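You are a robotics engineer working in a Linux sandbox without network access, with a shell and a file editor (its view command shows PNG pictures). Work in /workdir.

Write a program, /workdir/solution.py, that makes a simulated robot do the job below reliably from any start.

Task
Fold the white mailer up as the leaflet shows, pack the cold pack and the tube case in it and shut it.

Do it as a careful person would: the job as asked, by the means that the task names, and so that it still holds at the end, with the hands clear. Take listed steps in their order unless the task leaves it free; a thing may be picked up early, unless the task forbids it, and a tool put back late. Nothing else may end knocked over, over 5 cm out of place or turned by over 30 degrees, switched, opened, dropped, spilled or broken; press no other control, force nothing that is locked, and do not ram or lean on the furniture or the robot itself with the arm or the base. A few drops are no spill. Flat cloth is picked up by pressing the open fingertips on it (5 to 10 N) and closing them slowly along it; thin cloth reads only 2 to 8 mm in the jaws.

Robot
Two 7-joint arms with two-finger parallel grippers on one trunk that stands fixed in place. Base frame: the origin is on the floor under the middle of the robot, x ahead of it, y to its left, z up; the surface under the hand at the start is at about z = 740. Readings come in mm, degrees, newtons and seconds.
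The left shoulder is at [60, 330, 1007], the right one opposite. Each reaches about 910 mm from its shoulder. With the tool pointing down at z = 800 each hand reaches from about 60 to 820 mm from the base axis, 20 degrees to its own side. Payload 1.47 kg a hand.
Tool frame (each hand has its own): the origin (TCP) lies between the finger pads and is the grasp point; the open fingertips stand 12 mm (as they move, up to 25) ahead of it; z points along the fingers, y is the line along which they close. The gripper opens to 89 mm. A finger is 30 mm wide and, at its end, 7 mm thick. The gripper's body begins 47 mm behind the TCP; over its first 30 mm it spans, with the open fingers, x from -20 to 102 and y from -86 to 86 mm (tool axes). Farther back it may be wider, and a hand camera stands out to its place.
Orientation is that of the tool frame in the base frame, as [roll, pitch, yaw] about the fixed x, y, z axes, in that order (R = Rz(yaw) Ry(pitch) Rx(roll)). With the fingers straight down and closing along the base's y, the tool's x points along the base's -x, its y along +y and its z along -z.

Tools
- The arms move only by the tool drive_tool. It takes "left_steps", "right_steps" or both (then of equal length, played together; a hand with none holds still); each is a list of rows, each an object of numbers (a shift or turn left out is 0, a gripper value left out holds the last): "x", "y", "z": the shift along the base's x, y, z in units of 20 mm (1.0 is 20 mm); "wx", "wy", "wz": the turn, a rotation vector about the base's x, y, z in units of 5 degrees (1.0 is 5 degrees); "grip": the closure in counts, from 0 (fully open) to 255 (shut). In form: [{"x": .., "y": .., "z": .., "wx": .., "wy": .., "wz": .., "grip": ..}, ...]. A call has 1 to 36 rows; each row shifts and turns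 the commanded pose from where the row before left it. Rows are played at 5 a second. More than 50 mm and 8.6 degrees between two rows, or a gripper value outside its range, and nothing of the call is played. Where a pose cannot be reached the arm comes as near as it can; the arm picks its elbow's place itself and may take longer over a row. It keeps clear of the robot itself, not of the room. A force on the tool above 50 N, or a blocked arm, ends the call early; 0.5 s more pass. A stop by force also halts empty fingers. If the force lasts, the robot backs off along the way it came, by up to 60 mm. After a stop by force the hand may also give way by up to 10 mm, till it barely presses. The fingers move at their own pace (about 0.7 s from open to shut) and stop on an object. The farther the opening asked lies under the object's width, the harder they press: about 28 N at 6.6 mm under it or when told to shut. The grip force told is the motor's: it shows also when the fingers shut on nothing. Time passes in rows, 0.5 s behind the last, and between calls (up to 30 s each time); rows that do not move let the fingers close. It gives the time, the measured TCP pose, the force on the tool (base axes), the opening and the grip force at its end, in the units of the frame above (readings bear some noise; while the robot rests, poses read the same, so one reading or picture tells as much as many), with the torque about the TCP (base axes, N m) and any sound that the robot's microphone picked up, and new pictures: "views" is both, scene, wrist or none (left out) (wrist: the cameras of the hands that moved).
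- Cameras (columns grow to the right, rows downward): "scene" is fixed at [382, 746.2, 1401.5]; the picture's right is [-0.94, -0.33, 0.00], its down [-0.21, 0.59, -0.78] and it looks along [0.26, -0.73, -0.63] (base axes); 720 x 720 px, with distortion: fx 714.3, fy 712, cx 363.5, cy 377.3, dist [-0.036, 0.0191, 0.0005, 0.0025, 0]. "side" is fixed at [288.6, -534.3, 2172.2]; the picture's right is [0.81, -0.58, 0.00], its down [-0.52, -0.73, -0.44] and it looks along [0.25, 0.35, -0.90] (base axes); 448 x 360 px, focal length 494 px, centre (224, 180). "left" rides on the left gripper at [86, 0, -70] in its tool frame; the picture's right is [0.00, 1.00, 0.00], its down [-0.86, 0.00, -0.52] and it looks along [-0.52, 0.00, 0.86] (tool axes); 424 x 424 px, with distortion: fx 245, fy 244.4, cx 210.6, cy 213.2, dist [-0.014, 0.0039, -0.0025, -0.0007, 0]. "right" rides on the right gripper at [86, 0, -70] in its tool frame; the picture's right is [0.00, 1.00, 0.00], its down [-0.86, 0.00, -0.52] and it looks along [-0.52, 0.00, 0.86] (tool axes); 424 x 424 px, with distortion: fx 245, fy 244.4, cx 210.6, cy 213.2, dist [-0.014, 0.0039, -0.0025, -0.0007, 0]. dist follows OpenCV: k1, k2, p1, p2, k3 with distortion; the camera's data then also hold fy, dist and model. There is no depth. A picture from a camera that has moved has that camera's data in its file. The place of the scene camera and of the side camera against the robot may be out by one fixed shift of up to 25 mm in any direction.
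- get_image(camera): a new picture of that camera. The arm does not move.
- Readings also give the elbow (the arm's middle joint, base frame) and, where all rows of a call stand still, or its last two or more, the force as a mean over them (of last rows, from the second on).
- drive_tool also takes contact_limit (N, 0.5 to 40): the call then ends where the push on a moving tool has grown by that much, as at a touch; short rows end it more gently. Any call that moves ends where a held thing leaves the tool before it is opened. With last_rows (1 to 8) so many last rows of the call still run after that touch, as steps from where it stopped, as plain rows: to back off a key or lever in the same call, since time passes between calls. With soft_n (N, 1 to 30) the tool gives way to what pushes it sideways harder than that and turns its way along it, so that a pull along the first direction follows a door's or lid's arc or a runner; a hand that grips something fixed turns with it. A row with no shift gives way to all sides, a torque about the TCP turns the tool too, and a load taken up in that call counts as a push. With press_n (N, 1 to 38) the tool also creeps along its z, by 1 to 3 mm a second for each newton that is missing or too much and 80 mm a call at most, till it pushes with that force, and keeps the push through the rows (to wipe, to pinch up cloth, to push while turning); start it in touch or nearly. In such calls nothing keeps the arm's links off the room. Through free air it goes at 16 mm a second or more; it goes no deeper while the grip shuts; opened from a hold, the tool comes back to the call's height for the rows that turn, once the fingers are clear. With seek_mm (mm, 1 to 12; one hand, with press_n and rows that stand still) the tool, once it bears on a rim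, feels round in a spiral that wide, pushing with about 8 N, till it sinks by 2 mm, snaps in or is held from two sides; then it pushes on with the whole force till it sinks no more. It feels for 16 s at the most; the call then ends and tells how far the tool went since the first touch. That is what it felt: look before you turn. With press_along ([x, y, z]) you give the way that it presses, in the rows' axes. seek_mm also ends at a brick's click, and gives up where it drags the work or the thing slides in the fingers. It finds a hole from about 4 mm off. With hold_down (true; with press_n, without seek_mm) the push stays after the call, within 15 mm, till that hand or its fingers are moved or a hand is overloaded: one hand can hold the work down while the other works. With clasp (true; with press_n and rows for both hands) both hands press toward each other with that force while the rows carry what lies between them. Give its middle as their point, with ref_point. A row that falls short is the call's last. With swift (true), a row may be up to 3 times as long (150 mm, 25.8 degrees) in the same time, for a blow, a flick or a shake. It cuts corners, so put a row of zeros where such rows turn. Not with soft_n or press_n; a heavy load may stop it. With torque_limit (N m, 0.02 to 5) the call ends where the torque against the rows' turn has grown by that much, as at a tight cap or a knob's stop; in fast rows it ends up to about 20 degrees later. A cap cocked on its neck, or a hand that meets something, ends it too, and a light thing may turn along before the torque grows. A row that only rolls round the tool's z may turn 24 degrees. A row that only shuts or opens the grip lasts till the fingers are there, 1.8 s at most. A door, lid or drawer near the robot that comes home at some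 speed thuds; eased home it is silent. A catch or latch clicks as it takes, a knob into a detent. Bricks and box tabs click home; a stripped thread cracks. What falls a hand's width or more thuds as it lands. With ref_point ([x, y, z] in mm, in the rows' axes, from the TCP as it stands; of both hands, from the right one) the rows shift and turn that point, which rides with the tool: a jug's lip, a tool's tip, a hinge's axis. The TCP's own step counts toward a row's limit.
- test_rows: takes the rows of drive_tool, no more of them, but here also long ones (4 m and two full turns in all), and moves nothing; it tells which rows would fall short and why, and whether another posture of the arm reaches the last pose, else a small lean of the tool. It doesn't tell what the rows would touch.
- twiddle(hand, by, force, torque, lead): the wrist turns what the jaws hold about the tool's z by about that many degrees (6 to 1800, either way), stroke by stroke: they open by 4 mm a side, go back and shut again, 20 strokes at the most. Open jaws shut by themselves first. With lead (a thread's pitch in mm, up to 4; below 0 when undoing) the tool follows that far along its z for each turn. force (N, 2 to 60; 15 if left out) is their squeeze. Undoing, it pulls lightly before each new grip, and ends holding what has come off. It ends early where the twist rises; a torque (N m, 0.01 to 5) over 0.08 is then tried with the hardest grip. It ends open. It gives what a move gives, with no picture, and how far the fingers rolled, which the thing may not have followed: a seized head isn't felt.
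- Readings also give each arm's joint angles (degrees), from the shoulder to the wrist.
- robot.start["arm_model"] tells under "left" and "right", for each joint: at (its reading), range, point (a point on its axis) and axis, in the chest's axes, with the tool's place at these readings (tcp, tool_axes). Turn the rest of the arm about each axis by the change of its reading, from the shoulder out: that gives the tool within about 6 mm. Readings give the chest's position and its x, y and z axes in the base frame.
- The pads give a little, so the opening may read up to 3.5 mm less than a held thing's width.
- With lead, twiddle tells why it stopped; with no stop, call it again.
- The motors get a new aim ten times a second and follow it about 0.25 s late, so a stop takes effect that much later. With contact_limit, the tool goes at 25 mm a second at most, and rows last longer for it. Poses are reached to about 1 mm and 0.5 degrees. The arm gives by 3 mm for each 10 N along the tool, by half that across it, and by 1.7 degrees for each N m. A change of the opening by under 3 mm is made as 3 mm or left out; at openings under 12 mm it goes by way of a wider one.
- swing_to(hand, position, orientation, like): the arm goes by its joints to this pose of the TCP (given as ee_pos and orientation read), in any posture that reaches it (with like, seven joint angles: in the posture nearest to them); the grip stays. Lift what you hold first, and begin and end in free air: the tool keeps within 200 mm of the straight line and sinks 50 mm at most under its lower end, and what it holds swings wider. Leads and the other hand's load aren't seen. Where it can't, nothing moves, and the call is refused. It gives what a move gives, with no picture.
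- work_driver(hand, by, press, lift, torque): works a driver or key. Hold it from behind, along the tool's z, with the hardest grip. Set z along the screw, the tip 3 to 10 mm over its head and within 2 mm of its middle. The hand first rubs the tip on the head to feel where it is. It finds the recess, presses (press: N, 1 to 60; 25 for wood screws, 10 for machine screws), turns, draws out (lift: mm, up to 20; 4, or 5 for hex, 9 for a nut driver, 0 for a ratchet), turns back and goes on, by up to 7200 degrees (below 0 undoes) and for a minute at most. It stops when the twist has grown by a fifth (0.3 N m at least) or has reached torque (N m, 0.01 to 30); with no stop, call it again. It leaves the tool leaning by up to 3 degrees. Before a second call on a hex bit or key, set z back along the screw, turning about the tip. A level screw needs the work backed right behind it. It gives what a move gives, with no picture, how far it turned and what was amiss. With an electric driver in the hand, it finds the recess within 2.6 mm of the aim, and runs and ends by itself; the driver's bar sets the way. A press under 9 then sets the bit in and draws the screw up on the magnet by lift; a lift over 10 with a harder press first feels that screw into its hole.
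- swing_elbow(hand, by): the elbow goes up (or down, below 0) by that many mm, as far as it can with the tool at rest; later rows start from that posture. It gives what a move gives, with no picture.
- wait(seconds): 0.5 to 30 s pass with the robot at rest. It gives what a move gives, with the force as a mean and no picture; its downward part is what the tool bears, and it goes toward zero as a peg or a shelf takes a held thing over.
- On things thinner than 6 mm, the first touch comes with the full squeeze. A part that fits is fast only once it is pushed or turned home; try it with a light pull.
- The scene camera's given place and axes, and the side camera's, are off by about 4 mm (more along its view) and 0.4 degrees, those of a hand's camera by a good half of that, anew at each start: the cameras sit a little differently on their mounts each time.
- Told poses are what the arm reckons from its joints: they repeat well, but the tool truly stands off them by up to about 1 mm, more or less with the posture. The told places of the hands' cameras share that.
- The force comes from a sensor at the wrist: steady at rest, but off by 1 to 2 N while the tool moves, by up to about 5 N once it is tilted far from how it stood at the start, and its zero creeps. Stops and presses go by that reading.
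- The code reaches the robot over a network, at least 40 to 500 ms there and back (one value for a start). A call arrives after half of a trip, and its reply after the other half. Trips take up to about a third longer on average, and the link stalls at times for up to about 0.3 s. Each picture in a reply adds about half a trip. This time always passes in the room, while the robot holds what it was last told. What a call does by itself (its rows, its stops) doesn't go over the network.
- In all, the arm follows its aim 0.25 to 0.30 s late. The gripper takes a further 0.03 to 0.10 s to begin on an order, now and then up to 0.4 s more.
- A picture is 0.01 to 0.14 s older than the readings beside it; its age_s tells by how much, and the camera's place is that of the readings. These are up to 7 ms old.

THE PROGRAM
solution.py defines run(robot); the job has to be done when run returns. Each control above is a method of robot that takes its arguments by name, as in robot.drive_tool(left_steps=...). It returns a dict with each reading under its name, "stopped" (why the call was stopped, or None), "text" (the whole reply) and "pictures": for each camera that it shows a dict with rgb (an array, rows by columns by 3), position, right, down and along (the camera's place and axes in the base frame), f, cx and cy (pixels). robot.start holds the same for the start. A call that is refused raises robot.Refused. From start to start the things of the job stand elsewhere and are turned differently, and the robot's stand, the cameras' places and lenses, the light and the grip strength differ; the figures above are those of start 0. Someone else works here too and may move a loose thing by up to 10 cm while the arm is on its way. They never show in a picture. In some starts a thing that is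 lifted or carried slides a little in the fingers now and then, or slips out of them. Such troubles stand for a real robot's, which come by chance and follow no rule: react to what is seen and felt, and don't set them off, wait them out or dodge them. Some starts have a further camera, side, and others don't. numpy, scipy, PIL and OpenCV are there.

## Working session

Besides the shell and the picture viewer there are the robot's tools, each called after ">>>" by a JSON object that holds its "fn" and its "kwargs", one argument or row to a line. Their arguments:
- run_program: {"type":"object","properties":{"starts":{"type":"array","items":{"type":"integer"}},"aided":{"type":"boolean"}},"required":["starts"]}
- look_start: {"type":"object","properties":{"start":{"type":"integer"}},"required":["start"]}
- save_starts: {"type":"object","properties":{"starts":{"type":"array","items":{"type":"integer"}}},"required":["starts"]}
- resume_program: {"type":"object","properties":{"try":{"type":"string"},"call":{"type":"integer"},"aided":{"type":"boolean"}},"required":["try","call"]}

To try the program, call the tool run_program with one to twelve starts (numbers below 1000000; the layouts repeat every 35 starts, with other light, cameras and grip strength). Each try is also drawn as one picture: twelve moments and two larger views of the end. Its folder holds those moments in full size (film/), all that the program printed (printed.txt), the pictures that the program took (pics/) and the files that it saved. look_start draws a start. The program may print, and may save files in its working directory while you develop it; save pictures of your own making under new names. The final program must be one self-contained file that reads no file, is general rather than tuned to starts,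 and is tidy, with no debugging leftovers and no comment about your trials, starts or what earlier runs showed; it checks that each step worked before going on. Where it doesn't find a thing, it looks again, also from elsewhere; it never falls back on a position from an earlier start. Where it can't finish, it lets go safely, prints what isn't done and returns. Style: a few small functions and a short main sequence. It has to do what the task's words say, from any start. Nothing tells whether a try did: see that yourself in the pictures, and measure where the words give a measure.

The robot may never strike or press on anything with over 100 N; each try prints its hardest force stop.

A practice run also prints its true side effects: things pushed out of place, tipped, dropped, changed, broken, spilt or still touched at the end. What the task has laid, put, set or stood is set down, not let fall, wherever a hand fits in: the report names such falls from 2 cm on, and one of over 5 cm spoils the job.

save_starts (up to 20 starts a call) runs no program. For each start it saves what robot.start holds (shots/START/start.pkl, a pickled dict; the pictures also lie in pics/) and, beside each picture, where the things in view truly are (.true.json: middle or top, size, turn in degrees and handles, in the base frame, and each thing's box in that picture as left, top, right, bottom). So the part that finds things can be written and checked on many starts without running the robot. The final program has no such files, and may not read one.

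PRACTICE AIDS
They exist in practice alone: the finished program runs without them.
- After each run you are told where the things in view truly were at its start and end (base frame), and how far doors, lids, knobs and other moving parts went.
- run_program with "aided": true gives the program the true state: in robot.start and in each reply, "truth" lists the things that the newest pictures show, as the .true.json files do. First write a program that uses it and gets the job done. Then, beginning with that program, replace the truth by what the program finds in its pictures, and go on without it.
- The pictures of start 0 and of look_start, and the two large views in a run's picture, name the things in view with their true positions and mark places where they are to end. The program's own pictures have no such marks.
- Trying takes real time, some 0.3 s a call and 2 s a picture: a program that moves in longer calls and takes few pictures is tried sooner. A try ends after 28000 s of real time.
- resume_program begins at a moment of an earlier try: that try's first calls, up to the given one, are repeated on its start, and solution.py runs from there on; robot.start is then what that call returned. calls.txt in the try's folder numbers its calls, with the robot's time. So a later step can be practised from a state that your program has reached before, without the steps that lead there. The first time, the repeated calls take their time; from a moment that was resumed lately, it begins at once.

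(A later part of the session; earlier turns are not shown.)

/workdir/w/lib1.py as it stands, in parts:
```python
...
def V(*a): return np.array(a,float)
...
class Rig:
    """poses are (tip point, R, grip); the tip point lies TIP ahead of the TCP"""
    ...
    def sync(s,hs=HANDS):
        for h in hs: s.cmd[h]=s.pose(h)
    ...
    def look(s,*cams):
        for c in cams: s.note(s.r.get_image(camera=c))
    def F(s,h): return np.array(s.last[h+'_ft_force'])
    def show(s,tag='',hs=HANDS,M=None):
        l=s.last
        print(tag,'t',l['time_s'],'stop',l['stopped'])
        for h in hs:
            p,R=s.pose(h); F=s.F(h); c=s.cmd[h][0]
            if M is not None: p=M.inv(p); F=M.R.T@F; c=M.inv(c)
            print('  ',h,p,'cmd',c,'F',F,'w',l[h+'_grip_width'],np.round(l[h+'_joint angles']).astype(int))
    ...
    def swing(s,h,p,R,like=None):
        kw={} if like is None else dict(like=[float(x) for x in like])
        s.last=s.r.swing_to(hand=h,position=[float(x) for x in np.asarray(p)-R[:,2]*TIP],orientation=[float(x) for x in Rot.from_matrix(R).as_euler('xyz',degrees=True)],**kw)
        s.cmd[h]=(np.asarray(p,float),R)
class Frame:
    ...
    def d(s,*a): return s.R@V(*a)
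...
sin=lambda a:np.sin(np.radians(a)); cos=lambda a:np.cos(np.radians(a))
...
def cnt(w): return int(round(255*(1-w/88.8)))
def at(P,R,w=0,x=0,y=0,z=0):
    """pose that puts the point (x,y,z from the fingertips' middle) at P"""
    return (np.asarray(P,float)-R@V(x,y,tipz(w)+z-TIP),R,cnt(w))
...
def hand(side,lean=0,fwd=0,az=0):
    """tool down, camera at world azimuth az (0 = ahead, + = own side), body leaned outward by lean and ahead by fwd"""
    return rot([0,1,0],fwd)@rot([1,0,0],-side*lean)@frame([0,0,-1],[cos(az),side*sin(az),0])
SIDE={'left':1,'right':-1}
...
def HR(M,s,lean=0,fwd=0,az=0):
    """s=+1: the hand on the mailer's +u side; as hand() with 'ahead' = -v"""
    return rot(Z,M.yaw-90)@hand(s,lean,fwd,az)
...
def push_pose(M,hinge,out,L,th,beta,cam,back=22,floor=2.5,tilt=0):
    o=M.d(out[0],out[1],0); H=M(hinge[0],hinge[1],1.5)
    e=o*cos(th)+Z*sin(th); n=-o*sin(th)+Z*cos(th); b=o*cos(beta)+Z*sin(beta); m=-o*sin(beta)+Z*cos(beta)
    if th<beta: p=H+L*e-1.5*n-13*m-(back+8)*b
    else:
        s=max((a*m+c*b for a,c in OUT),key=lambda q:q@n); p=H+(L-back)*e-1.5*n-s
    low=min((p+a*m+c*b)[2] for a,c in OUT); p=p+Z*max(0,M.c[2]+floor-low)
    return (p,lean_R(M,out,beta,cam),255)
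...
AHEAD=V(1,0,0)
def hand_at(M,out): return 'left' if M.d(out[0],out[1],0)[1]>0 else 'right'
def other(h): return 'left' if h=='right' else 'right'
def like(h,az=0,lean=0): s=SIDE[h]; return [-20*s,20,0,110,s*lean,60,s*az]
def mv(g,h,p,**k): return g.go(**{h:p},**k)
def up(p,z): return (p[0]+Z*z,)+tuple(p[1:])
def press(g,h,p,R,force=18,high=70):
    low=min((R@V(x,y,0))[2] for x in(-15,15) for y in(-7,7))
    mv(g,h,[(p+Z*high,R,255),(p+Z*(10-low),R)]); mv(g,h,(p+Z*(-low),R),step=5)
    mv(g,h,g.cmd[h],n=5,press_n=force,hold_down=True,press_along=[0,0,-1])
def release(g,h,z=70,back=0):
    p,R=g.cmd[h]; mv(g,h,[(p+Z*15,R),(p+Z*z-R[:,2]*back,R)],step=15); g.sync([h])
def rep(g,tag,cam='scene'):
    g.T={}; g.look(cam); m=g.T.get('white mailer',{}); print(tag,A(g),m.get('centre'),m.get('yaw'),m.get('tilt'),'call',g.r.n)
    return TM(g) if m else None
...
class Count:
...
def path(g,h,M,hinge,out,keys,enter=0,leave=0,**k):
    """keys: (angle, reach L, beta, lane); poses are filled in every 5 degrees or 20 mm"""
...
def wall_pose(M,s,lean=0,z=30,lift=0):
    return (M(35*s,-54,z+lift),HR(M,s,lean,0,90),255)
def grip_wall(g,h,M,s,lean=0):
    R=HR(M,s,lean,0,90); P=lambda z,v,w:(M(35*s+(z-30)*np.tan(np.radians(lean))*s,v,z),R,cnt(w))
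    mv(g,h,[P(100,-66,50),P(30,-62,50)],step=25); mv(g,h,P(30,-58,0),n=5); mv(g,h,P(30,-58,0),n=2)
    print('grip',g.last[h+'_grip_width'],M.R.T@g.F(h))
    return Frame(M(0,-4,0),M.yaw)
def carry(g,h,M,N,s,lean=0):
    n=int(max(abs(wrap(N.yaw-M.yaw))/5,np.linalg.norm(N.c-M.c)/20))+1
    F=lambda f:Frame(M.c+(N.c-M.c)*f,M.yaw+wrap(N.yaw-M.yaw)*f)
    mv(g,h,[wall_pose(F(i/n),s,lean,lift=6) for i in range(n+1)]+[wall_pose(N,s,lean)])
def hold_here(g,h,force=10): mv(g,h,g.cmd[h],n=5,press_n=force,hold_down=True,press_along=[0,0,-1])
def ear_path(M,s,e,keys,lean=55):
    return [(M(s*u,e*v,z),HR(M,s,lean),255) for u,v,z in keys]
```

View /workdir/w/a.png

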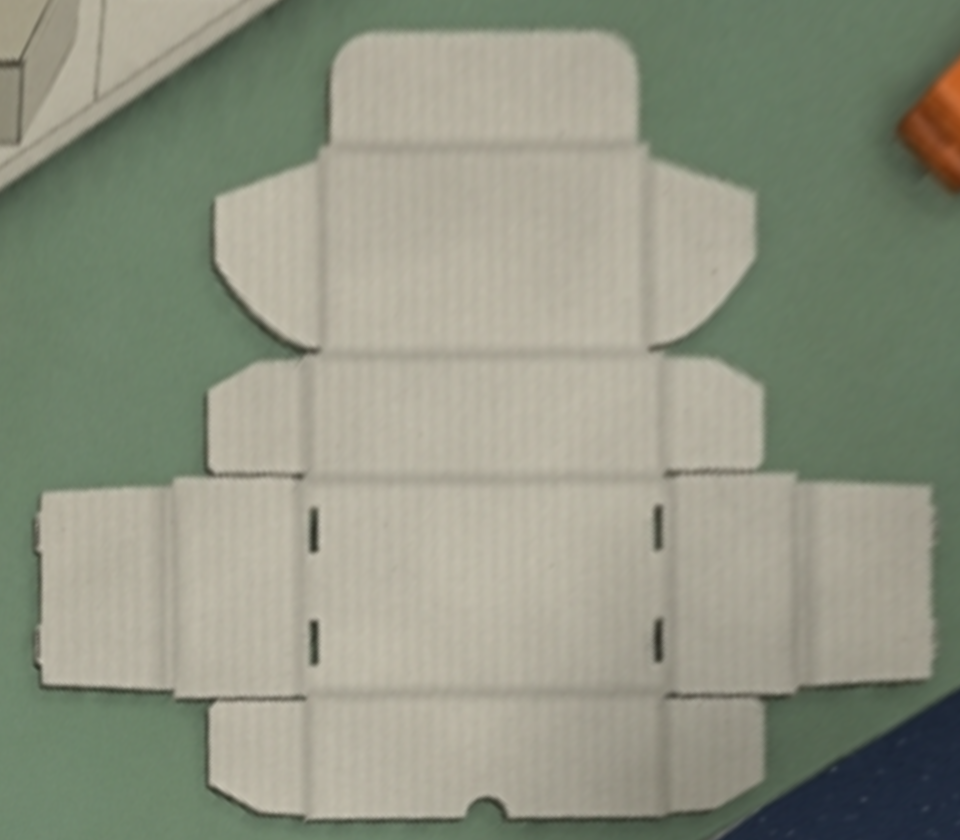

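```bash
cd /workdir
cat >> w/lib1.py <<'E'

def jaw(M,s,r,z,beta,w,v=-5):
    """pose with the inner jaw's pad corner at (r,z), body at elevation beta from outward"""
    R=HR(M,s,90-beta); m=M.d(-s*sin(beta),0,cos(beta))
    return at(M(s*r,v,z)-m*w/2,R,w)
def lift_side(g,holder,h,M,sh,s,lean=0):
    S=push_pose(M,(s*93.2,-25),(s,0),129,18,50,AHEAD,20); o=M.d(s,0,0)
    mv(g,h,[(S[0]+o*45+Z*60,S[1],255),(S[0]+o*45,S[1])])
    mv(g,holder,wall_pose(M,sh,lean,lift=55),step=15); rep(g,'lifted')
    mv(g,h,S,step=15); mv(g,holder,wall_pose(M,sh,lean),step=15); hold_here(g,holder); rep(g,'lowered')
E
cat w/lib1.py > solution.py; cat >> solution.py <<'E'

def run(robot):
    g=Rig(Count(robot,103)); M=Frame((502,0),90); s=-1; h='right'; holder='left'
    R=HR(M,s,55); mv(g,h,[(M(s*140,140,110),R),(M(s*75,140,45),R)]); mv(g,h,[(M(s*75,68,45),R),(M(s*75,120,45),R),(M(s*150,120,45),R),(M(s*200,60,110),R)],step=15); rep(g,'back wall')
    lift_side(g,holder,h,M,-s,s)
    path(g,h,M,(s*93.2,0),(s,0),[(18,129,50,-25),(60,129,50,-20)]); rep(g,'60 %s'%(M.R.T@g.F(h)))
    path(g,h,M,(s*93.2,0),(s,0),[(60,129,50,-20),(90,125,50,-5)]); rep(g,'90 %s'%(M.R.T@g.F(h)))
    for k in [(88,102,55,0),(73,91,60,20),(56,81,68,48),(53,68,72,48),(53,50,78,45),(54,32,85,43),(66,28,90,30),(76,28,90,20),(85,28,90,10)]:
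        mv(g,h,jaw(M,s,*k),step=6,n=3); rep(g,'%s %s %s'%(k,M.R.T@g.F(h),g.last[h+'_grip_width']))
    mv(g,h,g.cmd[h]+(255,),n=4); rep(g,'shut %s %s'%(M.R.T@g.F(h),g.last[h+'_grip_width'])); print(g.last['text'])
    g.look('left','right','side')
E
```

```text
(no output)
```

>>> {"fn": "resume_program", "kwargs": {
  "try": "031_start3",
  "call": 103,
  "aided": true
}}

```text
start 3: the program ran to its end; ended at 265 s after 37 calls; force stops 0; side effects: mailer front is still touched; mailer left side is still touched; mailer left inner is still touched; picture: runs/032_start3/film.png
truly, at the start (base frame, mm): white mailer middle [531.0, 42.0, 741.0], turned -79.0 degrees; cold pack middle [663.0, 307.0, 748.0], turned -65.0 degrees; white mailer inside top [535.0, 43.0, 743.0], turned -79.0 degrees; tube case middle [711.0, -303.0, 751.0], turned -125.0 degrees
truly, at the end (base frame, mm): white mailer middle [502.0, -2.0, 741.0], turned 90.0 degrees; cold pack middle [663.0, 307.0, 748.0], turned -65.0 degrees; white mailer inside top [498.0, -2.0, 743.0], turned 90.0 degrees; tube case middle [711.0, -303.0, 751.0], turned -125.0 degrees; white mailer left wall top middle [503.0, -95.0, 808.0], turned to 27.9 degrees (shut 90.0, open 0.0); white mailer left inner wall middle [502.0, -72.0, 788.0], turned to 110.5 degrees (shut 90.0, open 0.0); white mailer left outer wall middle [503.0, -96.0, 773.0], turned to 88.6 degrees (shut 90.0, open 0.0); white mailer front wall middle [556.0, -1.0, 773.0], turned to 90.2 degrees (shut 90.0, open 0.0); white mailer left front ear middle [533.0, -91.0, 771.0], turned to 89.4 degrees (shut 90.0, open 0.0); white mailer left back ear middle [452.0, -92.0, 780.0], turned to 88.6 degrees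 (shut 90.0, open 0.0); white mailer right front ear middle [555.0, 113.0, 772.0], turned to -1.2 degrees (shut 90.0, open 0.0); white mailer right outer wall middle [501.0, 123.0, 742.0], turned to 0.5 degrees (shut 90.0, open 0.0); white mailer back wall middle [431.0, -2.0, 768.0], turned to 56.9 degrees (shut 90.0, open 0.0); white mailer left lid wing middle [385.0, -108.0, 838.0], turned to -1.4 degrees (shut 90.0, open 0.0); white mailer right wall top middle [501.0, 158.0, 742.0], turned to 0.6 degrees (shut 90.0, open 0.0); white mailer right back ear middle [430.0, 112.0, 766.0], turned to -1.1 degrees (shut 90.0, open 0.0)
truly, parts that move: white mailer front wall turns from 90 (shut) to 0 (open) degrees: 72.4 at the start, 63.6 to 90.3 on the way, 90.2 at the end; white mailer lid turns from 90 (shut) to 0 (open) degrees: 1.1 at the start, -1 to 1.1 on the way, -0.2 at the end; white mailer left front ear turns from 90 (shut) to 0 (open) degrees: -1.3 at the start, -1.3 to 161.6 on the way, 89.4 at the end; white mailer back wall turns from 90 (shut) to 0 (open) degrees: 67.4 at the start, 42.2 to 78.2 on the way, 56.9 at the end; white mailer tuck flap turns from 90 (shut) to 0 (open) degrees: 1 at the start, 1 to 1 on the way, 1 at the end; white mailer right lid wing turns from 90 (shut) to 0 (open) degrees: 0.1 at the start, 0.1 to 0.1 on the way, 0.1 at the end; white mailer left lid wing turns from 90 (shut) to 0 (open) degrees: 0.2 at the start, -9.6 to 0.2 on the way, -1.4 at the end; white mailer right back ear turns from 90 (shut) to 0 (open) degrees: -1.2 at the start, -1.2 to -1.1 on the way, -1.1 at the end
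64 LBE=97 LFE=89 [505.0, 2.0, 766.0] 90.0 26 call 109
lowered BW=52 FW=90 LBE=97 LFE=89 LIW=7 LOW=12 LWT=7 [500.0, 1.0, 741.0] 90.0 0 call 113
60 [-1.1 -0.  -0.3] BW=52 FW=90 LBE=97 LFE=89 LIW=6 LLW=-2 LOW=55 LWT=7 [500.0, 1.0, 741.0] 90.0 0 call 115
90 [-0.3  0.2 -0.8] BW=52 FW=90 LBE=97 LFE=89 LIW=4 LLW=-2 LOW=86 LWT=4 [501.0, 1.0, 741.0] 90.0 0 call 117
(88, 102, 55, 0) [-1.4  0.5 -0.8] 0.0 BW=52 FW=90 LBE=97 LFE=90 LIW=6 LLW=-2 LOW=90 LWT=8 [501.0, 1.0, 741.0] 90.0 0 call 119
(73, 91, 60, 20) [-0.9  0.1  2.6] 20.1 BW=52 FW=90 LBE=97 LFE=90 LIW=13 LLW=-2 LOW=90 LWT=30 [501.0, 1.0, 741.0] 90.0 0 call 121
(56, 81, 68, 48) [-0.4  0.8  2.9] 47.9 BW=52 FW=90 LBE=97 LFE=90 LIW=15 LLW=-2 LOW=90 LWT=54 [501.0, 1.0, 741.0] 90.0 0 call 123
(53, 68, 72, 48) [-1.3  0.8  3.3] 47.9 BW=52 FW=90 LBE=96 LFE=90 LIW=46 LLW=-2 LOW=90 LWT=46 [501.0, 1.0, 741.0] 90.0 0 call 125
(53, 50, 78, 45) [1.  0.1 6.6] 46.2 BW=52 FW=90 LBE=90 LFE=90 LIW=97 LLW=-2 LOW=90 LWT=22 [501.0, 1.0, 741.0] 90.0 0 call 127
(54, 32, 85, 43) [-2.5  9.6 26.1] 50.0 BW=53 FW=90 LBE=88 LFE=89 LIW=105 LLW=-2 LOW=89 LWT=19 [501.0, 1.0, 741.0] 90.0 0 call 129
(66, 28, 90, 30) [ 6.6  4.4 18.9] 51.7 BW=53 FW=90 LBE=88 LFE=89 LIW=107 LLW=-2 LOW=89 LWT=19 [501.0, 1.0, 741.0] 90.0 0 call 131
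(76, 28, 90, 20) [ 9.9  3.  17.9] 49.6 BW=54 FW=90 LBE=88 LFE=89 LIW=107 LLW=-1 LOW=88 LWT=21 [501.0, 0.0, 741.0] 90.0 0 call 133
(85, 28, 90, 10) [ 6.7  6.4 25.4] 40.5 BW=55 FW=90 LBE=89 LFE=89 LIW=109 LLW=-1 LOW=89 LWT=24 [502.0, -2.0, 741.0] 90.0 0 call 135
shut [-0.5  9.4 32.5] 29.9 BW=56 FW=90 LBE=89 LFE=89 LIW=109 LLW=-1 LOW=89 LWT=26 [502.0, -2.0, 741.0] 90.0 0 call 137
time_s: 262.6
left_ee_pos: [555.2, 32.9, 792.3]
left_orientation: [179.8, 0.1, 90.3]
left_ft_force: [0.3, -0.7, 9.1]
left_mean force: [0.0, -0.8, 9.52]
left_still pressing with: 10
left_moment: [-0.32, 0.01, 0.06]
left_grip_width: 3.1
left_grasp_force: 24.7
left_joint angles: [10.2, 35.5, 23.8, 101.2, -18.7, 47.0, 133.2]
left_elbow: [262.0, 272.2, 1217.9]
right_ee_pos: [508.5, -83.0, 810.4]
right_orientation: [-179.1, -0.4, 0.4]
right_ft_force: [-9.4, -0.5, 32.5]
right_mean force: [-9.58, -0.56, 32.72]
right_moment: [0.37, 0.18, 0.06]
right_grip_width: 29.9
right_grasp_force: 26.9
right_joint angles: [7.4, 21.8, 22.0, 118.6, -11.2, 40.9, 36.1]
right_elbow: [209.9, -291.0, 1261.2]
right joints allow a turn about the tool's z of: [190.0, -240.0]
chest position: [-0.8, -0.0, 1006.9]
chest axes: [[1.0, 0.0, 0.0009], [0.0, 1.0, 0.0], [-0.0009, 0.0, 1.0]]
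```

```bash
cd /workdir
cat w/lib1.py > solution.py; cat >> solution.py <<'E'

def run(robot):
    g=Rig(Count(robot,54)); M=Frame((442,-82),4); s=1; fr='right'
    def to(a,b): path(g,fr,M,(0,-54),(0,-1),[(a,65,50,-40*s),(b,65,50,-40*s)])
    def wait(t):
        g.last=g.r.wait(seconds=t); print('   F %.2f'%np.linalg.norm(g.last['right_mean force']))
    to(138,139); wait(1); wait(5); wait(24); rep(g,'held 30'); to(139,65); rep(g,'rest'); wait(10); rep(g,'rest+10')
    to(65,139); wait(1); wait(30); wait(30); wait(30); rep(g,'held 90'); to(139,65); rep(g,'rest')
    for i in range(4): to(65,139); to(139,65)
    rep(g,'cycled'); to(65,30); 
    to(65,150); rep(g,'150'); g.show(M=M); wait(1); wait(10); to(150,65); rep(g,'rest')
E
```

```text
(no output)
```

>>> {"fn": "resume_program", "kwargs": {
  "try": "029_start3",
  "call": 54,
  "aided": true
}}

```text
start 3: the program ran to its end; ended at 358 s after 33 calls; force stops 0; side effects: mailer is still touched; picture: runs/033_start3/film.png
truly, at the start (base frame, mm): white mailer middle [531.0, 42.0, 741.0], turned -79.0 degrees; cold pack middle [663.0, 307.0, 748.0], turned -65.0 degrees; white mailer inside top [535.0, 43.0, 743.0], turned -79.0 degrees; tube case middle [711.0, -303.0, 751.0], turned -125.0 degrees
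truly, at the end (base frame, mm): white mailer middle [444.0, -78.0, 741.0], turned 1.0 degrees; cold pack middle [663.0, 307.0, 748.0], turned -65.0 degrees; white mailer inside top [444.0, -74.0, 743.0], turned 1.0 degrees; tube case middle [711.0, -303.0, 751.0], turned -125.0 degrees; white mailer front wall middle [445.0, -135.0, 773.0], turned to 85.4 degrees (shut 90.0, open 0.0); white mailer back wall middle [443.0, -12.0, 771.0], turned to 67.3 degrees (shut 90.0, open 0.0); white mailer left front ear middle [332.0, -140.0, 771.0], turned to -7.9 degrees (shut 90.0, open 0.0); white mailer right outer wall middle [569.0, -75.0, 741.0], turned to -0.0 degrees (shut 90.0, open 0.0); white mailer right back ear middle [556.0, -10.0, 769.0], turned to -1.0 degrees (shut 90.0, open 0.0); white mailer right front ear middle [559.0, -135.0, 771.0], turned to -7.9 degrees (shut 90.0, open 0.0); white mailer lid middle [442.0, 20.0, 848.0], turned to 0.8 degrees (shut 90.0, open 0.0); white mailer left outer wall middle [319.0, -81.0, 741.0], turned to -0.4 degrees (shut 90.0, open 0.0); white mailer left back ear middle [329.0, -15.0, 769.0], turned to -1.0 degrees (shut 90.0, open 0.0); white mailer right wall top middle [604.0, -75.0, 742.0], turned to 0.5 degrees (shut 90.0, open 0.0); white mailer right lid wing middle [547.0, 22.0, 848.0], turned to 0.1 degrees (shut 90.0, open 0.0); white mailer left wall top middle [284.0, -82.0, 741.0], turned to -0.0 degrees (shut 90.0, open 0.0)
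truly, parts that move: white mailer front wall turns from 90 (shut) to 0 (open) degrees: 0 at the start, 0 to 143.3 on the way, 85.4 at the end; white mailer back wall turns from 90 (shut) to 0 (open) degrees: -0 at the start, -0 to 135.9 on the way, 67.3 at the end; white mailer lid turns from 90 (shut) to 0 (open) degrees: 0 at the start, 0 to 12.2 on the way, 0.8 at the end; white mailer right back ear turns from 90 (shut) to 0 (open) degrees: 0.1 at the start, -2.5 to 0.1 on the way, -1 at the end; white mailer right lid wing turns from 90 (shut) to 0 (open) degrees: 0.1 at the start, 0.1 to 0.1 on the way, 0.1 at the end; white mailer right front ear turns from 90 (shut) to 0 (open) degrees: 1.2 at the start, -19.1 to 1.2 on the way, -7.9 at the end; white mailer left front ear turns from 90 (shut) to 0 (open) degrees: 0.1 at the start, -19.1 to 0.1 on the way, -7.9 at the end; white mailer left back ear turns from 90 (shut) to 0 (open) degrees: 0.1 at the start, -2.5 to 0.1 on the way, -1 at the end
   F 7.89
   F 7.38
   F 6.58
held 30 BW=67 FW=138 LFE=-7 RFE=-7 [443.0, -81.0, 741.0] 3.0 0 call 59
rest BW=67 FW=82 [443.0, -81.0, 741.0] 3.0 0 call 61
   F 0.21
rest+10 BW=67 FW=82 [443.0, -82.0, 741.0] 4.0 0 call 63
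   F 8.27
   F 7.08
   F 6.31
   F 6.10
held 90 BW=67 FW=138 LFE=-8 RFE=-8 [444.0, -81.0, 741.0] 3.0 0 call 69
rest BW=67 FW=83 [444.0, -81.0, 741.0] 3.0 0 call 71
cycled BW=67 FW=83 [444.0, -82.0, 741.0] 3.0 0 call 80
150 BW=67 FW=143 LFE=-18 RFE=-18 [444.0, -79.0, 741.0] 2.0 0 call 83
 t 338.6 stop None
   left [17.4  6.6  2.8] cmd [15.4  5.4  2.8] F [-0.2  5.2 20. ] w 0.0 [  1  42  44 112 -36  34  66]
   right [-38.2 -15.3  29.6] cmd [-40.  -10.4  29.8] F [ -2.8 -14.5   8.1] w 0.0 [ 121  -33 -105  150   30   16  -20]
   F 15.52
   F 13.29
rest BW=67 FW=85 LFE=-8 RFE=-8 [444.0, -78.0, 741.0] 1.0 0 call 87
```

```bash
cd /workdir
cat >> w/lib1.py <<'E'

def pause(g,t): g.last=g.r.wait(seconds=t)
def long_walls(g,M,s,edge):
    lid=hand_at(M,(0,1)); fr=other(lid)
    lane=lambda v:(edge-32-M(0,v,0)[0])/M.R[0,0]
    g.swing(fr,M(0,-60,130),hand(SIDE[fr],45),like=like(fr,0,45)); g.swing(lid,M(lane(278),320,110),hand(SIDE[lid],40),like=like(lid,0,40))
    press(g,fr,M(-15*s,-38,3),hand(SIDE[fr],50),20); M=rep(g,'held'); u=lane(278)
    path(g,lid,M,(0,54),(0,1),[(-4,223,50,u),(10,223,50,u),(45,223,50,-20*s),(100,223,50,-20*s),(105,72,50,-20*s),(145,72,50,-20*s)],enter=40); rep(g,'over %s'%(M.R.T@g.F(lid)))
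    pause(g,30)
    path(g,lid,M,(0,54),(0,1),[(145,72,50,-20*s),(95,72,50,-20*s),(95,223,50,-20*s),(70,223,50,-20*s)],leave=30); M=rep(g,'rest')
    release(g,fr,90,60); mv(g,lid,up(g.cmd[lid],120))
    R=hand(SIDE[lid],3); mv(g,lid,(M(15*s,8,300),R))
    press(g,lid,M(15*s,8,3),R,20,100); M=rep(g,'held'); u=lane(-116)
    path(g,fr,M,(0,-54),(0,-1),[(-5,63,50,u),(35,63,50,u),(80,63,50,-30*s),(144,70,50,-30*s)],enter=40); rep(g,'over %s'%(M.R.T@g.F(fr)))
    pause(g,30)
    path(g,fr,M,(0,-54),(0,-1),[(144,70,50,-30*s),(72,63,50,-30*s)],leave=30); M=rep(g,'rest')
    release(g,lid,120); return rep(g,'free')
BACK_EAR=[(135,110,100),(124,95,16),(122,70,16),(116,50,16),(95,32,16),(74,10,16),(56,24,16),(54,30,16),(60,5,25),(130,0,110)]
FRONT_EAR=[(135,85,100),(124,82,16),(122,65,16),(116,46,16),(95,30,16),(74,8,16),(56,22,16),(54,25,16),(60,5,25),(130,0,110)]
def ears(g,h,M,s):
    for e,keys in((-1,FRONT_EAR),(1,BACK_EAR)):
        P=ear_path(M,s,e,keys); mv(g,h,P[:2]); mv(g,h,P[2:8],step=10); rep(g,'ear over'); mv(g,h,P[8:],step=20)
    rep(g,'ears')
def push_back(g,h,M,s,t=10):
    R=HR(M,s,55); mv(g,h,[(M(s*150,125,110),R),(M(s*150,125,60),R),(M(s*70,115,30),R)]); mv(g,h,(M(s*70,68,30),R),step=8); rep(g,'pushed %s'%(M.R.T@g.F(h))); pause(g,t)
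    mv(g,h,[(M(s*70,110,30),R),(M(s*150,120,60),R),(M(s*200,60,110),R)],step=15); rep(g,'back wall')
def roll(g,h,M,s):
    path(g,h,M,(s*93.2,0),(s,0),[(18,129,50,-25),(60,129,50,-20),(90,125,50,-5)]); rep(g,'90 %s'%(M.R.T@g.F(h)))
    for k in [(73,91,60,20),(56,81,68,48),(53,68,72,48),(53,50,78,45),(54,32,85,43),(66,28,90,30),(76,28,90,20),(85,28,90,10)]:
        mv(g,h,jaw(M,s,*k),step=6,n=3); rep(g,'%s %s %s'%(k,M.R.T@g.F(h),g.last[h+'_grip_width']))
    mv(g,h,g.cmd[h]+(255,),n=4); rep(g,'shut %s %s'%(M.R.T@g.F(h),g.last[h+'_grip_width']))
E
sed -i 's/if abs(t\[.now.\])>1.2/if abs(t["now"])>2.5/; s/abs(t\[.now.\])>1.2 and (not names/abs(t["now"])>2.5 and (not names/' w/lib1.py
cat w/lib1.py > solution.py; cat >> solution.py <<'E'

def run(robot):
    g=Rig(Count(robot,27)); M=Frame((439,-80),4); s=1; edge=390
    lid=hand_at(M,(0,1)); fr=other(lid)
    M=long_walls(g,M,s,edge)
    mv(g,fr,up(g.cmd[fr],150)); g.swing(fr,V(480,-380,900),hand(SIDE[fr],55),like=like(fr,0,55))
    M=grip_wall(g,lid,M,s); N=Frame((500,0),90); carry(g,lid,M,N,s); hold_here(g,lid); M=rep(g,'B'); M=Frame(M.c,90)
    ears(g,fr,M,-s); lift_side(g,lid,fr,M,s,-s)
    path(g,fr,M,(-s*93.2,0),(-s,0),[(18,129,50,-25),(60,129,50,-20),(20,129,50,-20)],leave=40); rep(g,'set')
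    push_back(g,fr,M,-s)
E
grep -n '2.5' w/lib1.py | head -5
```

```text
101:    g.go(left=g.cmd['left']+(255,),right=g.cmd['right']+(255,),n=2)
109:def cnt(w): return int(round(255*(1-w/88.8)))
139:    return ' '.join(f"{ab(n)}={t['now']:.0f}" for n,t in sorted(g.T.items()) if 'now' in t and abs(t["now"])>2.5 and (not names or ab(n) in names))
144:def push_pose(M,hinge,out,L,th,beta,cam,back=22,floor=2.5,tilt=0):
151:    return (p,lean_R(M,out,beta,cam),255)
```

>>> {"fn": "resume_program", "kwargs": {
  "try": "028_start3",
  "call": 27,
  "aided": true
}}

```text
start 3: the program ran to its end; ended at 288 s after 60 calls; force stops 0; side effects: mailer front is still touched; picture: runs/034_start3/film.png
truly, at the start (base frame, mm): white mailer middle [531.0, 42.0, 741.0], turned -79.0 degrees; cold pack middle [663.0, 307.0, 748.0], turned -65.0 degrees; white mailer inside top [535.0, 43.0, 743.0], turned -79.0 degrees; tube case middle [711.0, -303.0, 751.0], turned -125.0 degrees
truly, at the end (base frame, mm): white mailer middle [503.0, -4.0, 741.0], turned 90.0 degrees; cold pack middle [663.0, 307.0, 748.0], turned -65.0 degrees; white mailer inside top [499.0, -4.0, 743.0], turned 90.0 degrees; tube case middle [711.0, -303.0, 751.0], turned -125.0 degrees; white mailer front wall middle [557.0, -4.0, 773.0], turned to 90.5 degrees (shut 90.0, open 0.0); white mailer right front ear middle [557.0, 110.0, 772.0], turned to -1.0 degrees (shut 90.0, open 0.0); white mailer left inner wall middle [503.0, -191.0, 778.0], turned to 0.8 degrees (shut 90.0, open 0.0); white mailer left lid wing middle [435.0, -109.0, 856.0], turned to 1.3 degrees (shut 90.0, open 0.0); white mailer right outer wall middle [503.0, 121.0, 742.0], turned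 to 0.1 degrees (shut 90.0, open 0.0); white mailer back wall middle [445.0, -4.0, 773.0], turned to 82.4 degrees (shut 90.0, open 0.0); white mailer left front ear middle [533.0, -95.0, 771.0], turned to 86.2 degrees (shut 90.0, open 0.0); white mailer left wall top middle [503.0, -159.0, 765.0], turned to 0.6 degrees (shut 90.0, open 0.0); white mailer right back ear middle [445.0, 110.0, 771.0], turned to -0.9 degrees (shut 90.0, open 0.0); white mailer lid middle [435.0, -4.0, 856.0], turned to 1.4 degrees (shut 90.0, open 0.0); white mailer right wall top middle [503.0, 156.0, 742.0], turned to 0.5 degrees (shut 90.0, open 0.0); white mailer right lid wing middle [435.0, 101.0, 856.0], turned to 0.1 degrees (shut 90.0, open 0.0)
truly, parts that move: white mailer front wall turns from 90 (shut) to 0 (open) degrees: 0 at the start, 0 to 139.1 on the way, 90.5 at the end; white mailer back wall turns from 90 (shut) to 0 (open) degrees: -0 at the start, -0 to 140.6 on the way, 82.4 at the end; white mailer lid turns from 90 (shut) to 0 (open) degrees: 0 at the start, -0.9 to 5.8 on the way, 1.4 at the end; white mailer right back ear turns from 90 (shut) to 0 (open) degrees: 0.1 at the start, -12 to 0.1 on the way, -0.9 at the end; white mailer right lid wing turns from 90 (shut) to 0 (open) degrees: 0.1 at the start, 0.1 to 0.1 on the way, 0.1 at the end; white mailer right front ear turns from 90 (shut) to 0 (open) degrees: 1.2 at the start, -8.6 to 1.2 on the way, -1 at the end; white mailer left front ear turns from 90 (shut) to 0 (open) degrees: 0.1 at the start, -8.6 to 161.7 on the way, 86.2 at the end; white mailer left back ear turns from 90 (shut) to 0 (open) degrees: 0.1 at the start, -12 to 165.4 on the way, 88.4 at the end
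held  [439.0, -80.0, 741.0] 4.0 0 call 33
over [ 0.1 10.2  4.2] BW=141 LBE=-12 RBE=-12 [440.0, -81.0, 741.0] 4.0 0 call 37
rest BW=82 [441.0, -81.0, 741.0] 4.0 0 call 40
held BW=79 [442.0, -83.0, 741.0] 4.0 0 call 47
over [ -0.8 -13.7  -0.8] BW=78 FW=139 LFE=-8 RFE=-8 [443.0, -82.0, 741.0] 4.0 0 call 50
rest BW=78 FW=83 [443.0, -82.0, 741.0] 3.0 0 call 53
free BW=78 FW=83 [443.0, -82.0, 741.0] 4.0 0 call 55
grip 2.7 [ 0.   0.3 -0.1]
B BW=76 FW=90 [501.0, -2.0, 741.0] 90.0 0 call 63
ear over BW=76 FW=90 LFE=162 [501.0, -2.0, 741.0] 90.0 0 call 66
ear over BW=75 FW=91 LBE=165 LFE=86 [503.0, -1.0, 741.0] 90.0 0 call 70
ears BW=74 FW=91 LBE=88 LFE=79 [503.0, -1.0, 742.0] 90.0 0 call 72
lifted BW=74 FW=64 LBE=88 LFE=79 [506.0, -3.0, 766.0] 90.0 26 call 75
lowered BW=73 FW=90 LBE=88 LFE=79 LIW=7 LOW=12 LWT=8 [501.0, -3.0, 741.0] 90.0 0 call 79
set BW=73 FW=90 LBE=88 LFE=86 LOW=22 [501.0, -4.0, 741.0] 90.0 0 call 81
pushed [-0.9  2.6  1. ] BW=93 FW=91 LBE=88 LFE=86 LLW=10 LOW=21 LID=4 [503.0, -4.0, 742.0] 90.0 1 call 84
back wall BW=82 FW=90 LFE=86 [503.0, -4.0, 741.0] 90.0 0 call 87
```

```bash
cd /workdir
cat w/lib1.py > solution.py; cat >> solution.py <<'E'

def run(robot):
    g=Rig(Count(robot,87)); M=Frame((503,-4),90); s=-1; h='right'
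    path(g,h,M,(s*93.2,0),(s,0),[(18,129,50,-25),(19,129,50,-25)],enter=45)
    roll(g,h,M,s); g.look('left','right')
E
```

```text
(no output)
```

>>> {"fn": "resume_program", "kwargs": {
  "try": "034_start3",
  "call": 87,
  "aided": true
}}

```text
start 3: the program ran to its end; ended at 318 s after 24 calls; force stops 0; side effects: mailer front is still touched; mailer left side is still touched; mailer left inner is still touched; picture: runs/035_start3/film.png
truly, at the start (base frame, mm): white mailer middle [531.0, 42.0, 741.0], turned -79.0 degrees; cold pack middle [663.0, 307.0, 748.0], turned -65.0 degrees; white mailer inside top [535.0, 43.0, 743.0], turned -79.0 degrees; tube case middle [711.0, -303.0, 751.0], turned -125.0 degrees
truly, at the end (base frame, mm): white mailer middle [502.0, -4.0, 741.0], turned 90.0 degrees; cold pack middle [663.0, 307.0, 748.0], turned -65.0 degrees; white mailer inside top [498.0, -4.0, 743.0], turned 90.0 degrees; tube case middle [711.0, -303.0, 751.0], turned -125.0 degrees; white mailer left wall top middle [502.0, -94.0, 806.0], turned to 69.4 degrees (shut 90.0, open 0.0); white mailer left inner wall middle [502.0, -91.0, 776.0], turned to 110.7 degrees (shut 90.0, open 0.0); white mailer left outer wall middle [502.0, -97.0, 773.0], turned to 90.3 degrees (shut 90.0, open 0.0); white mailer left front ear middle [532.0, -94.0, 771.0], turned to 89.8 degrees (shut 90.0, open 0.0); white mailer front wall middle [556.0, -4.0, 773.0], turned to 90.5 degrees (shut 90.0, open 0.0); white mailer left back ear middle [468.0, -94.0, 774.0], turned to 89.8 degrees (shut 90.0, open 0.0); white mailer right front ear middle [557.0, 109.0, 772.0], turned to -1.0 degrees (shut 90.0, open 0.0);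 white mailer left lid wing middle [436.0, -109.0, 856.0], turned to 1.3 degrees (shut 90.0, open 0.0); white mailer back wall middle [444.0, -4.0, 773.0], turned to 83.1 degrees (shut 90.0, open 0.0); white mailer right outer wall middle [503.0, 121.0, 742.0], turned to 0.0 degrees (shut 90.0, open 0.0); white mailer lid middle [436.0, -4.0, 856.0], turned to 1.3 degrees (shut 90.0, open 0.0); white mailer right back ear middle [445.0, 110.0, 771.0], turned to -0.9 degrees (shut 90.0, open 0.0)
truly, parts that move: white mailer front wall turns from 90 (shut) to 0 (open) degrees: 0 at the start, 0 to 139.1 on the way, 90.5 at the end; white mailer back wall turns from 90 (shut) to 0 (open) degrees: -0 at the start, -0 to 140.6 on the way, 83.1 at the end; white mailer lid turns from 90 (shut) to 0 (open) degrees: 0 at the start, -0.9 to 5.8 on the way, 1.3 at the end; white mailer right back ear turns from 90 (shut) to 0 (open) degrees: 0.1 at the start, -12 to 0.1 on the way, -0.9 at the end; white mailer right lid wing turns from 90 (shut) to 0 (open) degrees: 0.1 at the start, 0.1 to 0.1 on the way, 0.1 at the end; white mailer right front ear turns from 90 (shut) to 0 (open) degrees: 1.2 at the start, -8.6 to 1.2 on the way, -1 at the end; white mailer left front ear turns from 90 (shut) to 0 (open) degrees: 0.1 at the start, -8.6 to 161.7 on the way, 89.8 at the end; white mailer left back ear turns from 90 (shut) to 0 (open) degrees: 0.1 at the start, -12 to 165.4 on the way, 89.8 at the end
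90 [-0.9  0.1 -0.6] BW=82 FW=90 LBE=89 LFE=89 LIW=4 LOW=87 LWT=4 [502.0, -4.0, 741.0] 90.0 0 call 91
(73, 91, 60, 20) [-1.7 -0.4  1.9] 20.1 BW=82 FW=90 LBE=90 LFE=90 LIW=13 LOW=90 LWT=32 [502.0, -4.0, 741.0] 90.0 0 call 93
(56, 81, 68, 48) [-0.3 -0.4  1.1] 47.9 BW=82 FW=90 LBE=90 LFE=90 LIW=11 LOW=90 LWT=60 [502.0, -4.0, 741.0] 90.0 0 call 95
(53, 68, 72, 48) [-0.3  0.3  2.2] 47.9 BW=82 FW=90 LBE=90 LFE=90 LIW=12 LOW=90 LWT=77 [502.0, -4.0, 741.0] 90.0 0 call 97
(53, 50, 78, 45) [0.3 0.2 2. ] 45.2 BW=83 FW=90 LBE=90 LFE=90 LIW=30 LOW=90 LWT=85 [502.0, -4.0, 741.0] 90.0 0 call 99
(54, 32, 85, 43) [1.2 0.7 1. ] 42.5 BW=84 FW=90 LBE=90 LFE=90 LIW=46 LOW=90 LWT=90 [502.0, -4.0, 741.0] 90.0 0 call 101
(66, 28, 90, 30) [0.6 0.  0.4] 29.9 BW=84 FW=90 LBE=90 LFE=90 LIW=60 LOW=90 LWT=91 [502.0, -4.0, 741.0] 90.0 0 call 103
(76, 28, 90, 20) [ 0.6 -2.5 -0.4] 21.1 BW=84 FW=90 LBE=89 LFE=90 LIW=71 LOW=90 LWT=91 [502.0, -4.0, 741.0] 90.0 0 call 105
(85, 28, 90, 10) [ 0.9 -0.6  2.1] 15.3 BW=83 FW=90 LBE=89 LFE=90 LIW=97 LOW=89 LWT=75 [502.0, -4.0, 741.0] 90.0 0 call 107
shut [-2.3  1.1  4.6] 9.2 BW=83 FW=90 LBE=90 LFE=90 LIW=111 LOW=90 LWT=69 [502.0, -4.0, 741.0] 90.0 0 call 109
```

```bash
cd /workdir; cat w/lib1.py > solution.py; cat >> solution.py <<'E'

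def run(robot):
    g=Rig(Count(robot,109)); M=Frame((502,-4),90); s=-1; h='right'
    print([k for k in robot.start if 'sound' in k or 'hear' in k])
    def R(t): rep(g,'%s %s %s'%(t,M.R.T@g.F(h),g.last[h+'_grip_width']))
    mv(g,h,up(g.cmd[h],-5),n=3); R('down5')
    mv(g,h,up(g.cmd[h],-5),n=3); R('down10')
    mv(g,h,g.cmd[h]+(cnt(16),),n=4); R('16')
    mv(g,h,g.cmd[h]+(cnt(40),),n=4); R('40')
    mv(g,h,up(g.cmd[h],100)); R('up'); g.look('right')
E
```

```text
(no output)
```

>>> {"fn": "resume_program", "kwargs": {
  "try": "035_start3",
  "call": 109,
  "aided": true
}}

```text
start 3: the program ran to its end; ended at 330 s after 11 calls; force stops 0; side effects: mailer front is still touched; picture: runs/036_start3/film.png
truly, at the start (base frame, mm): white mailer middle [531.0, 42.0, 741.0], turned -79.0 degrees; cold pack middle [663.0, 307.0, 748.0], turned -65.0 degrees; white mailer inside top [535.0, 43.0, 743.0], turned -79.0 degrees; tube case middle [711.0, -303.0, 751.0], turned -125.0 degrees
truly, at the end (base frame, mm): white mailer middle [503.0, -4.0, 742.0], turned 90.0 degrees; cold pack middle [663.0, 307.0, 748.0], turned -65.0 degrees; white mailer inside top [499.0, -4.0, 743.0], turned 90.0 degrees; tube case middle [711.0, -303.0, 751.0], turned -125.0 degrees; white mailer front wall middle [556.0, -4.0, 773.0], turned to 90.4 degrees (shut 90.0, open 0.0); white mailer left lid wing middle [445.0, -109.0, 857.0], turned to 1.3 degrees (shut 90.0, open 0.0); white mailer left wall top middle [502.0, -94.0, 805.0], turned to 79.8 degrees (shut 90.0, open 0.0); white mailer right front ear middle [557.0, 109.0, 772.0], turned to -1.0 degrees (shut 90.0, open 0.0); white mailer left inner wall middle [502.0, -91.0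, 775.0], turned to 99.4 degrees (shut 90.0, open 0.0); white mailer left outer wall middle [502.0, -98.0, 773.0], turned to 89.6 degrees (shut 90.0, open 0.0); white mailer lid middle [445.0, -4.0, 857.0], turned to 0.7 degrees (shut 90.0, open 0.0); white mailer left front ear middle [532.0, -94.0, 771.0], turned to 89.5 degrees (shut 90.0, open 0.0); white mailer left back ear middle [471.0, -94.0, 773.0], turned to 89.5 degrees (shut 90.0, open 0.0); white mailer back wall middle [447.0, -4.0, 773.0], turned to 87.8 degrees (shut 90.0, open 0.0); white mailer right outer wall middle [503.0, 121.0, 742.0], turned to 0.0 degrees (shut 90.0, open 0.0); white mailer tuck flap middle [443.0, -4.0, 937.0], turned to 0.9 degrees (shut 90.0, open 0.0)
truly, parts that move: white mailer front wall turns from 90 (shut) to 0 (open) degrees: 90.5 at the start, 90.4 to 90.5 on the way, 90.4 at the end; white mailer right front ear turns from 90 (shut) to 0 (open) degrees: -1 at the start, -1 to -1 on the way, -1 at the end; white mailer left inner wall turns from 90 (shut) to 0 (open) degrees: 0.8 at the start, 0.8 to 110.7 on the way, 99.4 at the end; white mailer left lid wing turns from 90 (shut) to 0 (open) degrees: 1.3 at the start, 1.3 to 1.3 on the way, 1.3 at the end; white mailer right outer wall turns from 90 (shut) to 0 (open) degrees: 0.1 at the start, 0 to 0.1 on the way, 0 at the end; white mailer back wall turns from 90 (shut) to 0 (open) degrees: 82.4 at the start, 82.2 to 87.8 on the way, 87.8 at the end; white mailer left front ear turns from 90 (shut) to 0 (open) degrees: 86.2 at the start, 86.2 to 90.1 on the way, 89.5 at the end; white mailer left wall top turns from 90 (shut) to 0 (open) degrees: 0.6 at the start, 0.6 to 91.4 on the way, 79.8 at the end
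[]
down5 [-3.7  3.5 12.4] 9.2 BW=83 FW=90 LBE=90 LFE=90 LIW=110 LOW=90 LWT=70 [502.0, -4.0, 741.0] 90.0 0 call 111
!! ['heard: click, click']
down10 [-4.9  5.3 17.5] 9.5 BW=86 FW=90 LBE=90 LFE=90 LIW=100 LOW=90 LWT=80 [502.0, -4.0, 741.0] 90.0 0 call 113
16 [-0.3  0.1 -0.4] 15.6 BW=88 FW=90 LBE=90 LFE=90 LIW=99 LOW=90 LWT=80 [502.0, -4.0, 742.0] 90.0 0 call 115
40 [-0.2  0.2 -0.5] 39.4 BW=88 FW=90 LBE=90 LFE=90 LIW=99 LOW=90 LWT=80 [502.0, -4.0, 742.0] 90.0 0 call 117
up [-0.3  0.2 -0.3] 39.4 BW=88 FW=90 LBE=90 LFE=90 LIW=99 LOW=90 LWT=80 [503.0, -4.0, 742.0] 90.0 0 call 119
```

```bash
cd /workdir
cat >> w/lib1.py <<'E'

def roll(g,h,M,s):
    path(g,h,M,(s*93.2,0),(s,0),[(18,129,50,-25),(60,129,50,-20),(90,125,50,-5)])
    mv(g,h,[jaw(M,s,*k) for k in [(73,91,60,20),(56,81,68,48),(53,68,72,48),(53,50,78,45),(54,34,85,43),(66,32,90,30),(76,32,90,20),(85,32,90,10)]],step=6,n=3)
    mv(g,h,g.cmd[h]+(255,),n=4); rep(g,'shut %s %s'%(M.R.T@g.F(h),g.last[h+'_grip_width']))
    for i in range(4):
        mv(g,h,up(g.cmd[h],-5),n=3); print('  seat',M.R.T@g.F(h))
        if 'click' in g.last['text']: break
    mv(g,h,g.cmd[h]+(cnt(35),),n=4); mv(g,h,up(g.cmd[h],90)); rep(g,'rolled')
def let_go(g,h,M,s):
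    mv(g,h,g.cmd[h]+(cnt(35),),n=4); mv(g,h,up(g.cmd[h],90)); g.sync([h]); aside(g,h,M,s)
def aside(g,h,M,s): mv(g,h,(M(s*230,-30,140),HR(M,s,40),255))
E
cat w/lib1.py > solution.py; cat >> solution.py <<'E'

def run(robot):
    g=Rig(Count(robot,119)); M=Frame((503,-4),90)
    aside(g,'right',M,-1); let_go(g,'left',M,1); M=rep(g,'free')
    M=grip_wall(g,'right',M,-1); hold_here(g,'right'); M=rep(g,'held')
    ears(g,'left',M,1); lift_side(g,'right','left',M,-1,1); M=rep(g,'x'); roll(g,'left',M,1); aside(g,'left',M,1); g.show(M=M)
    g.look('side')
E
```

```text
(no output)
```

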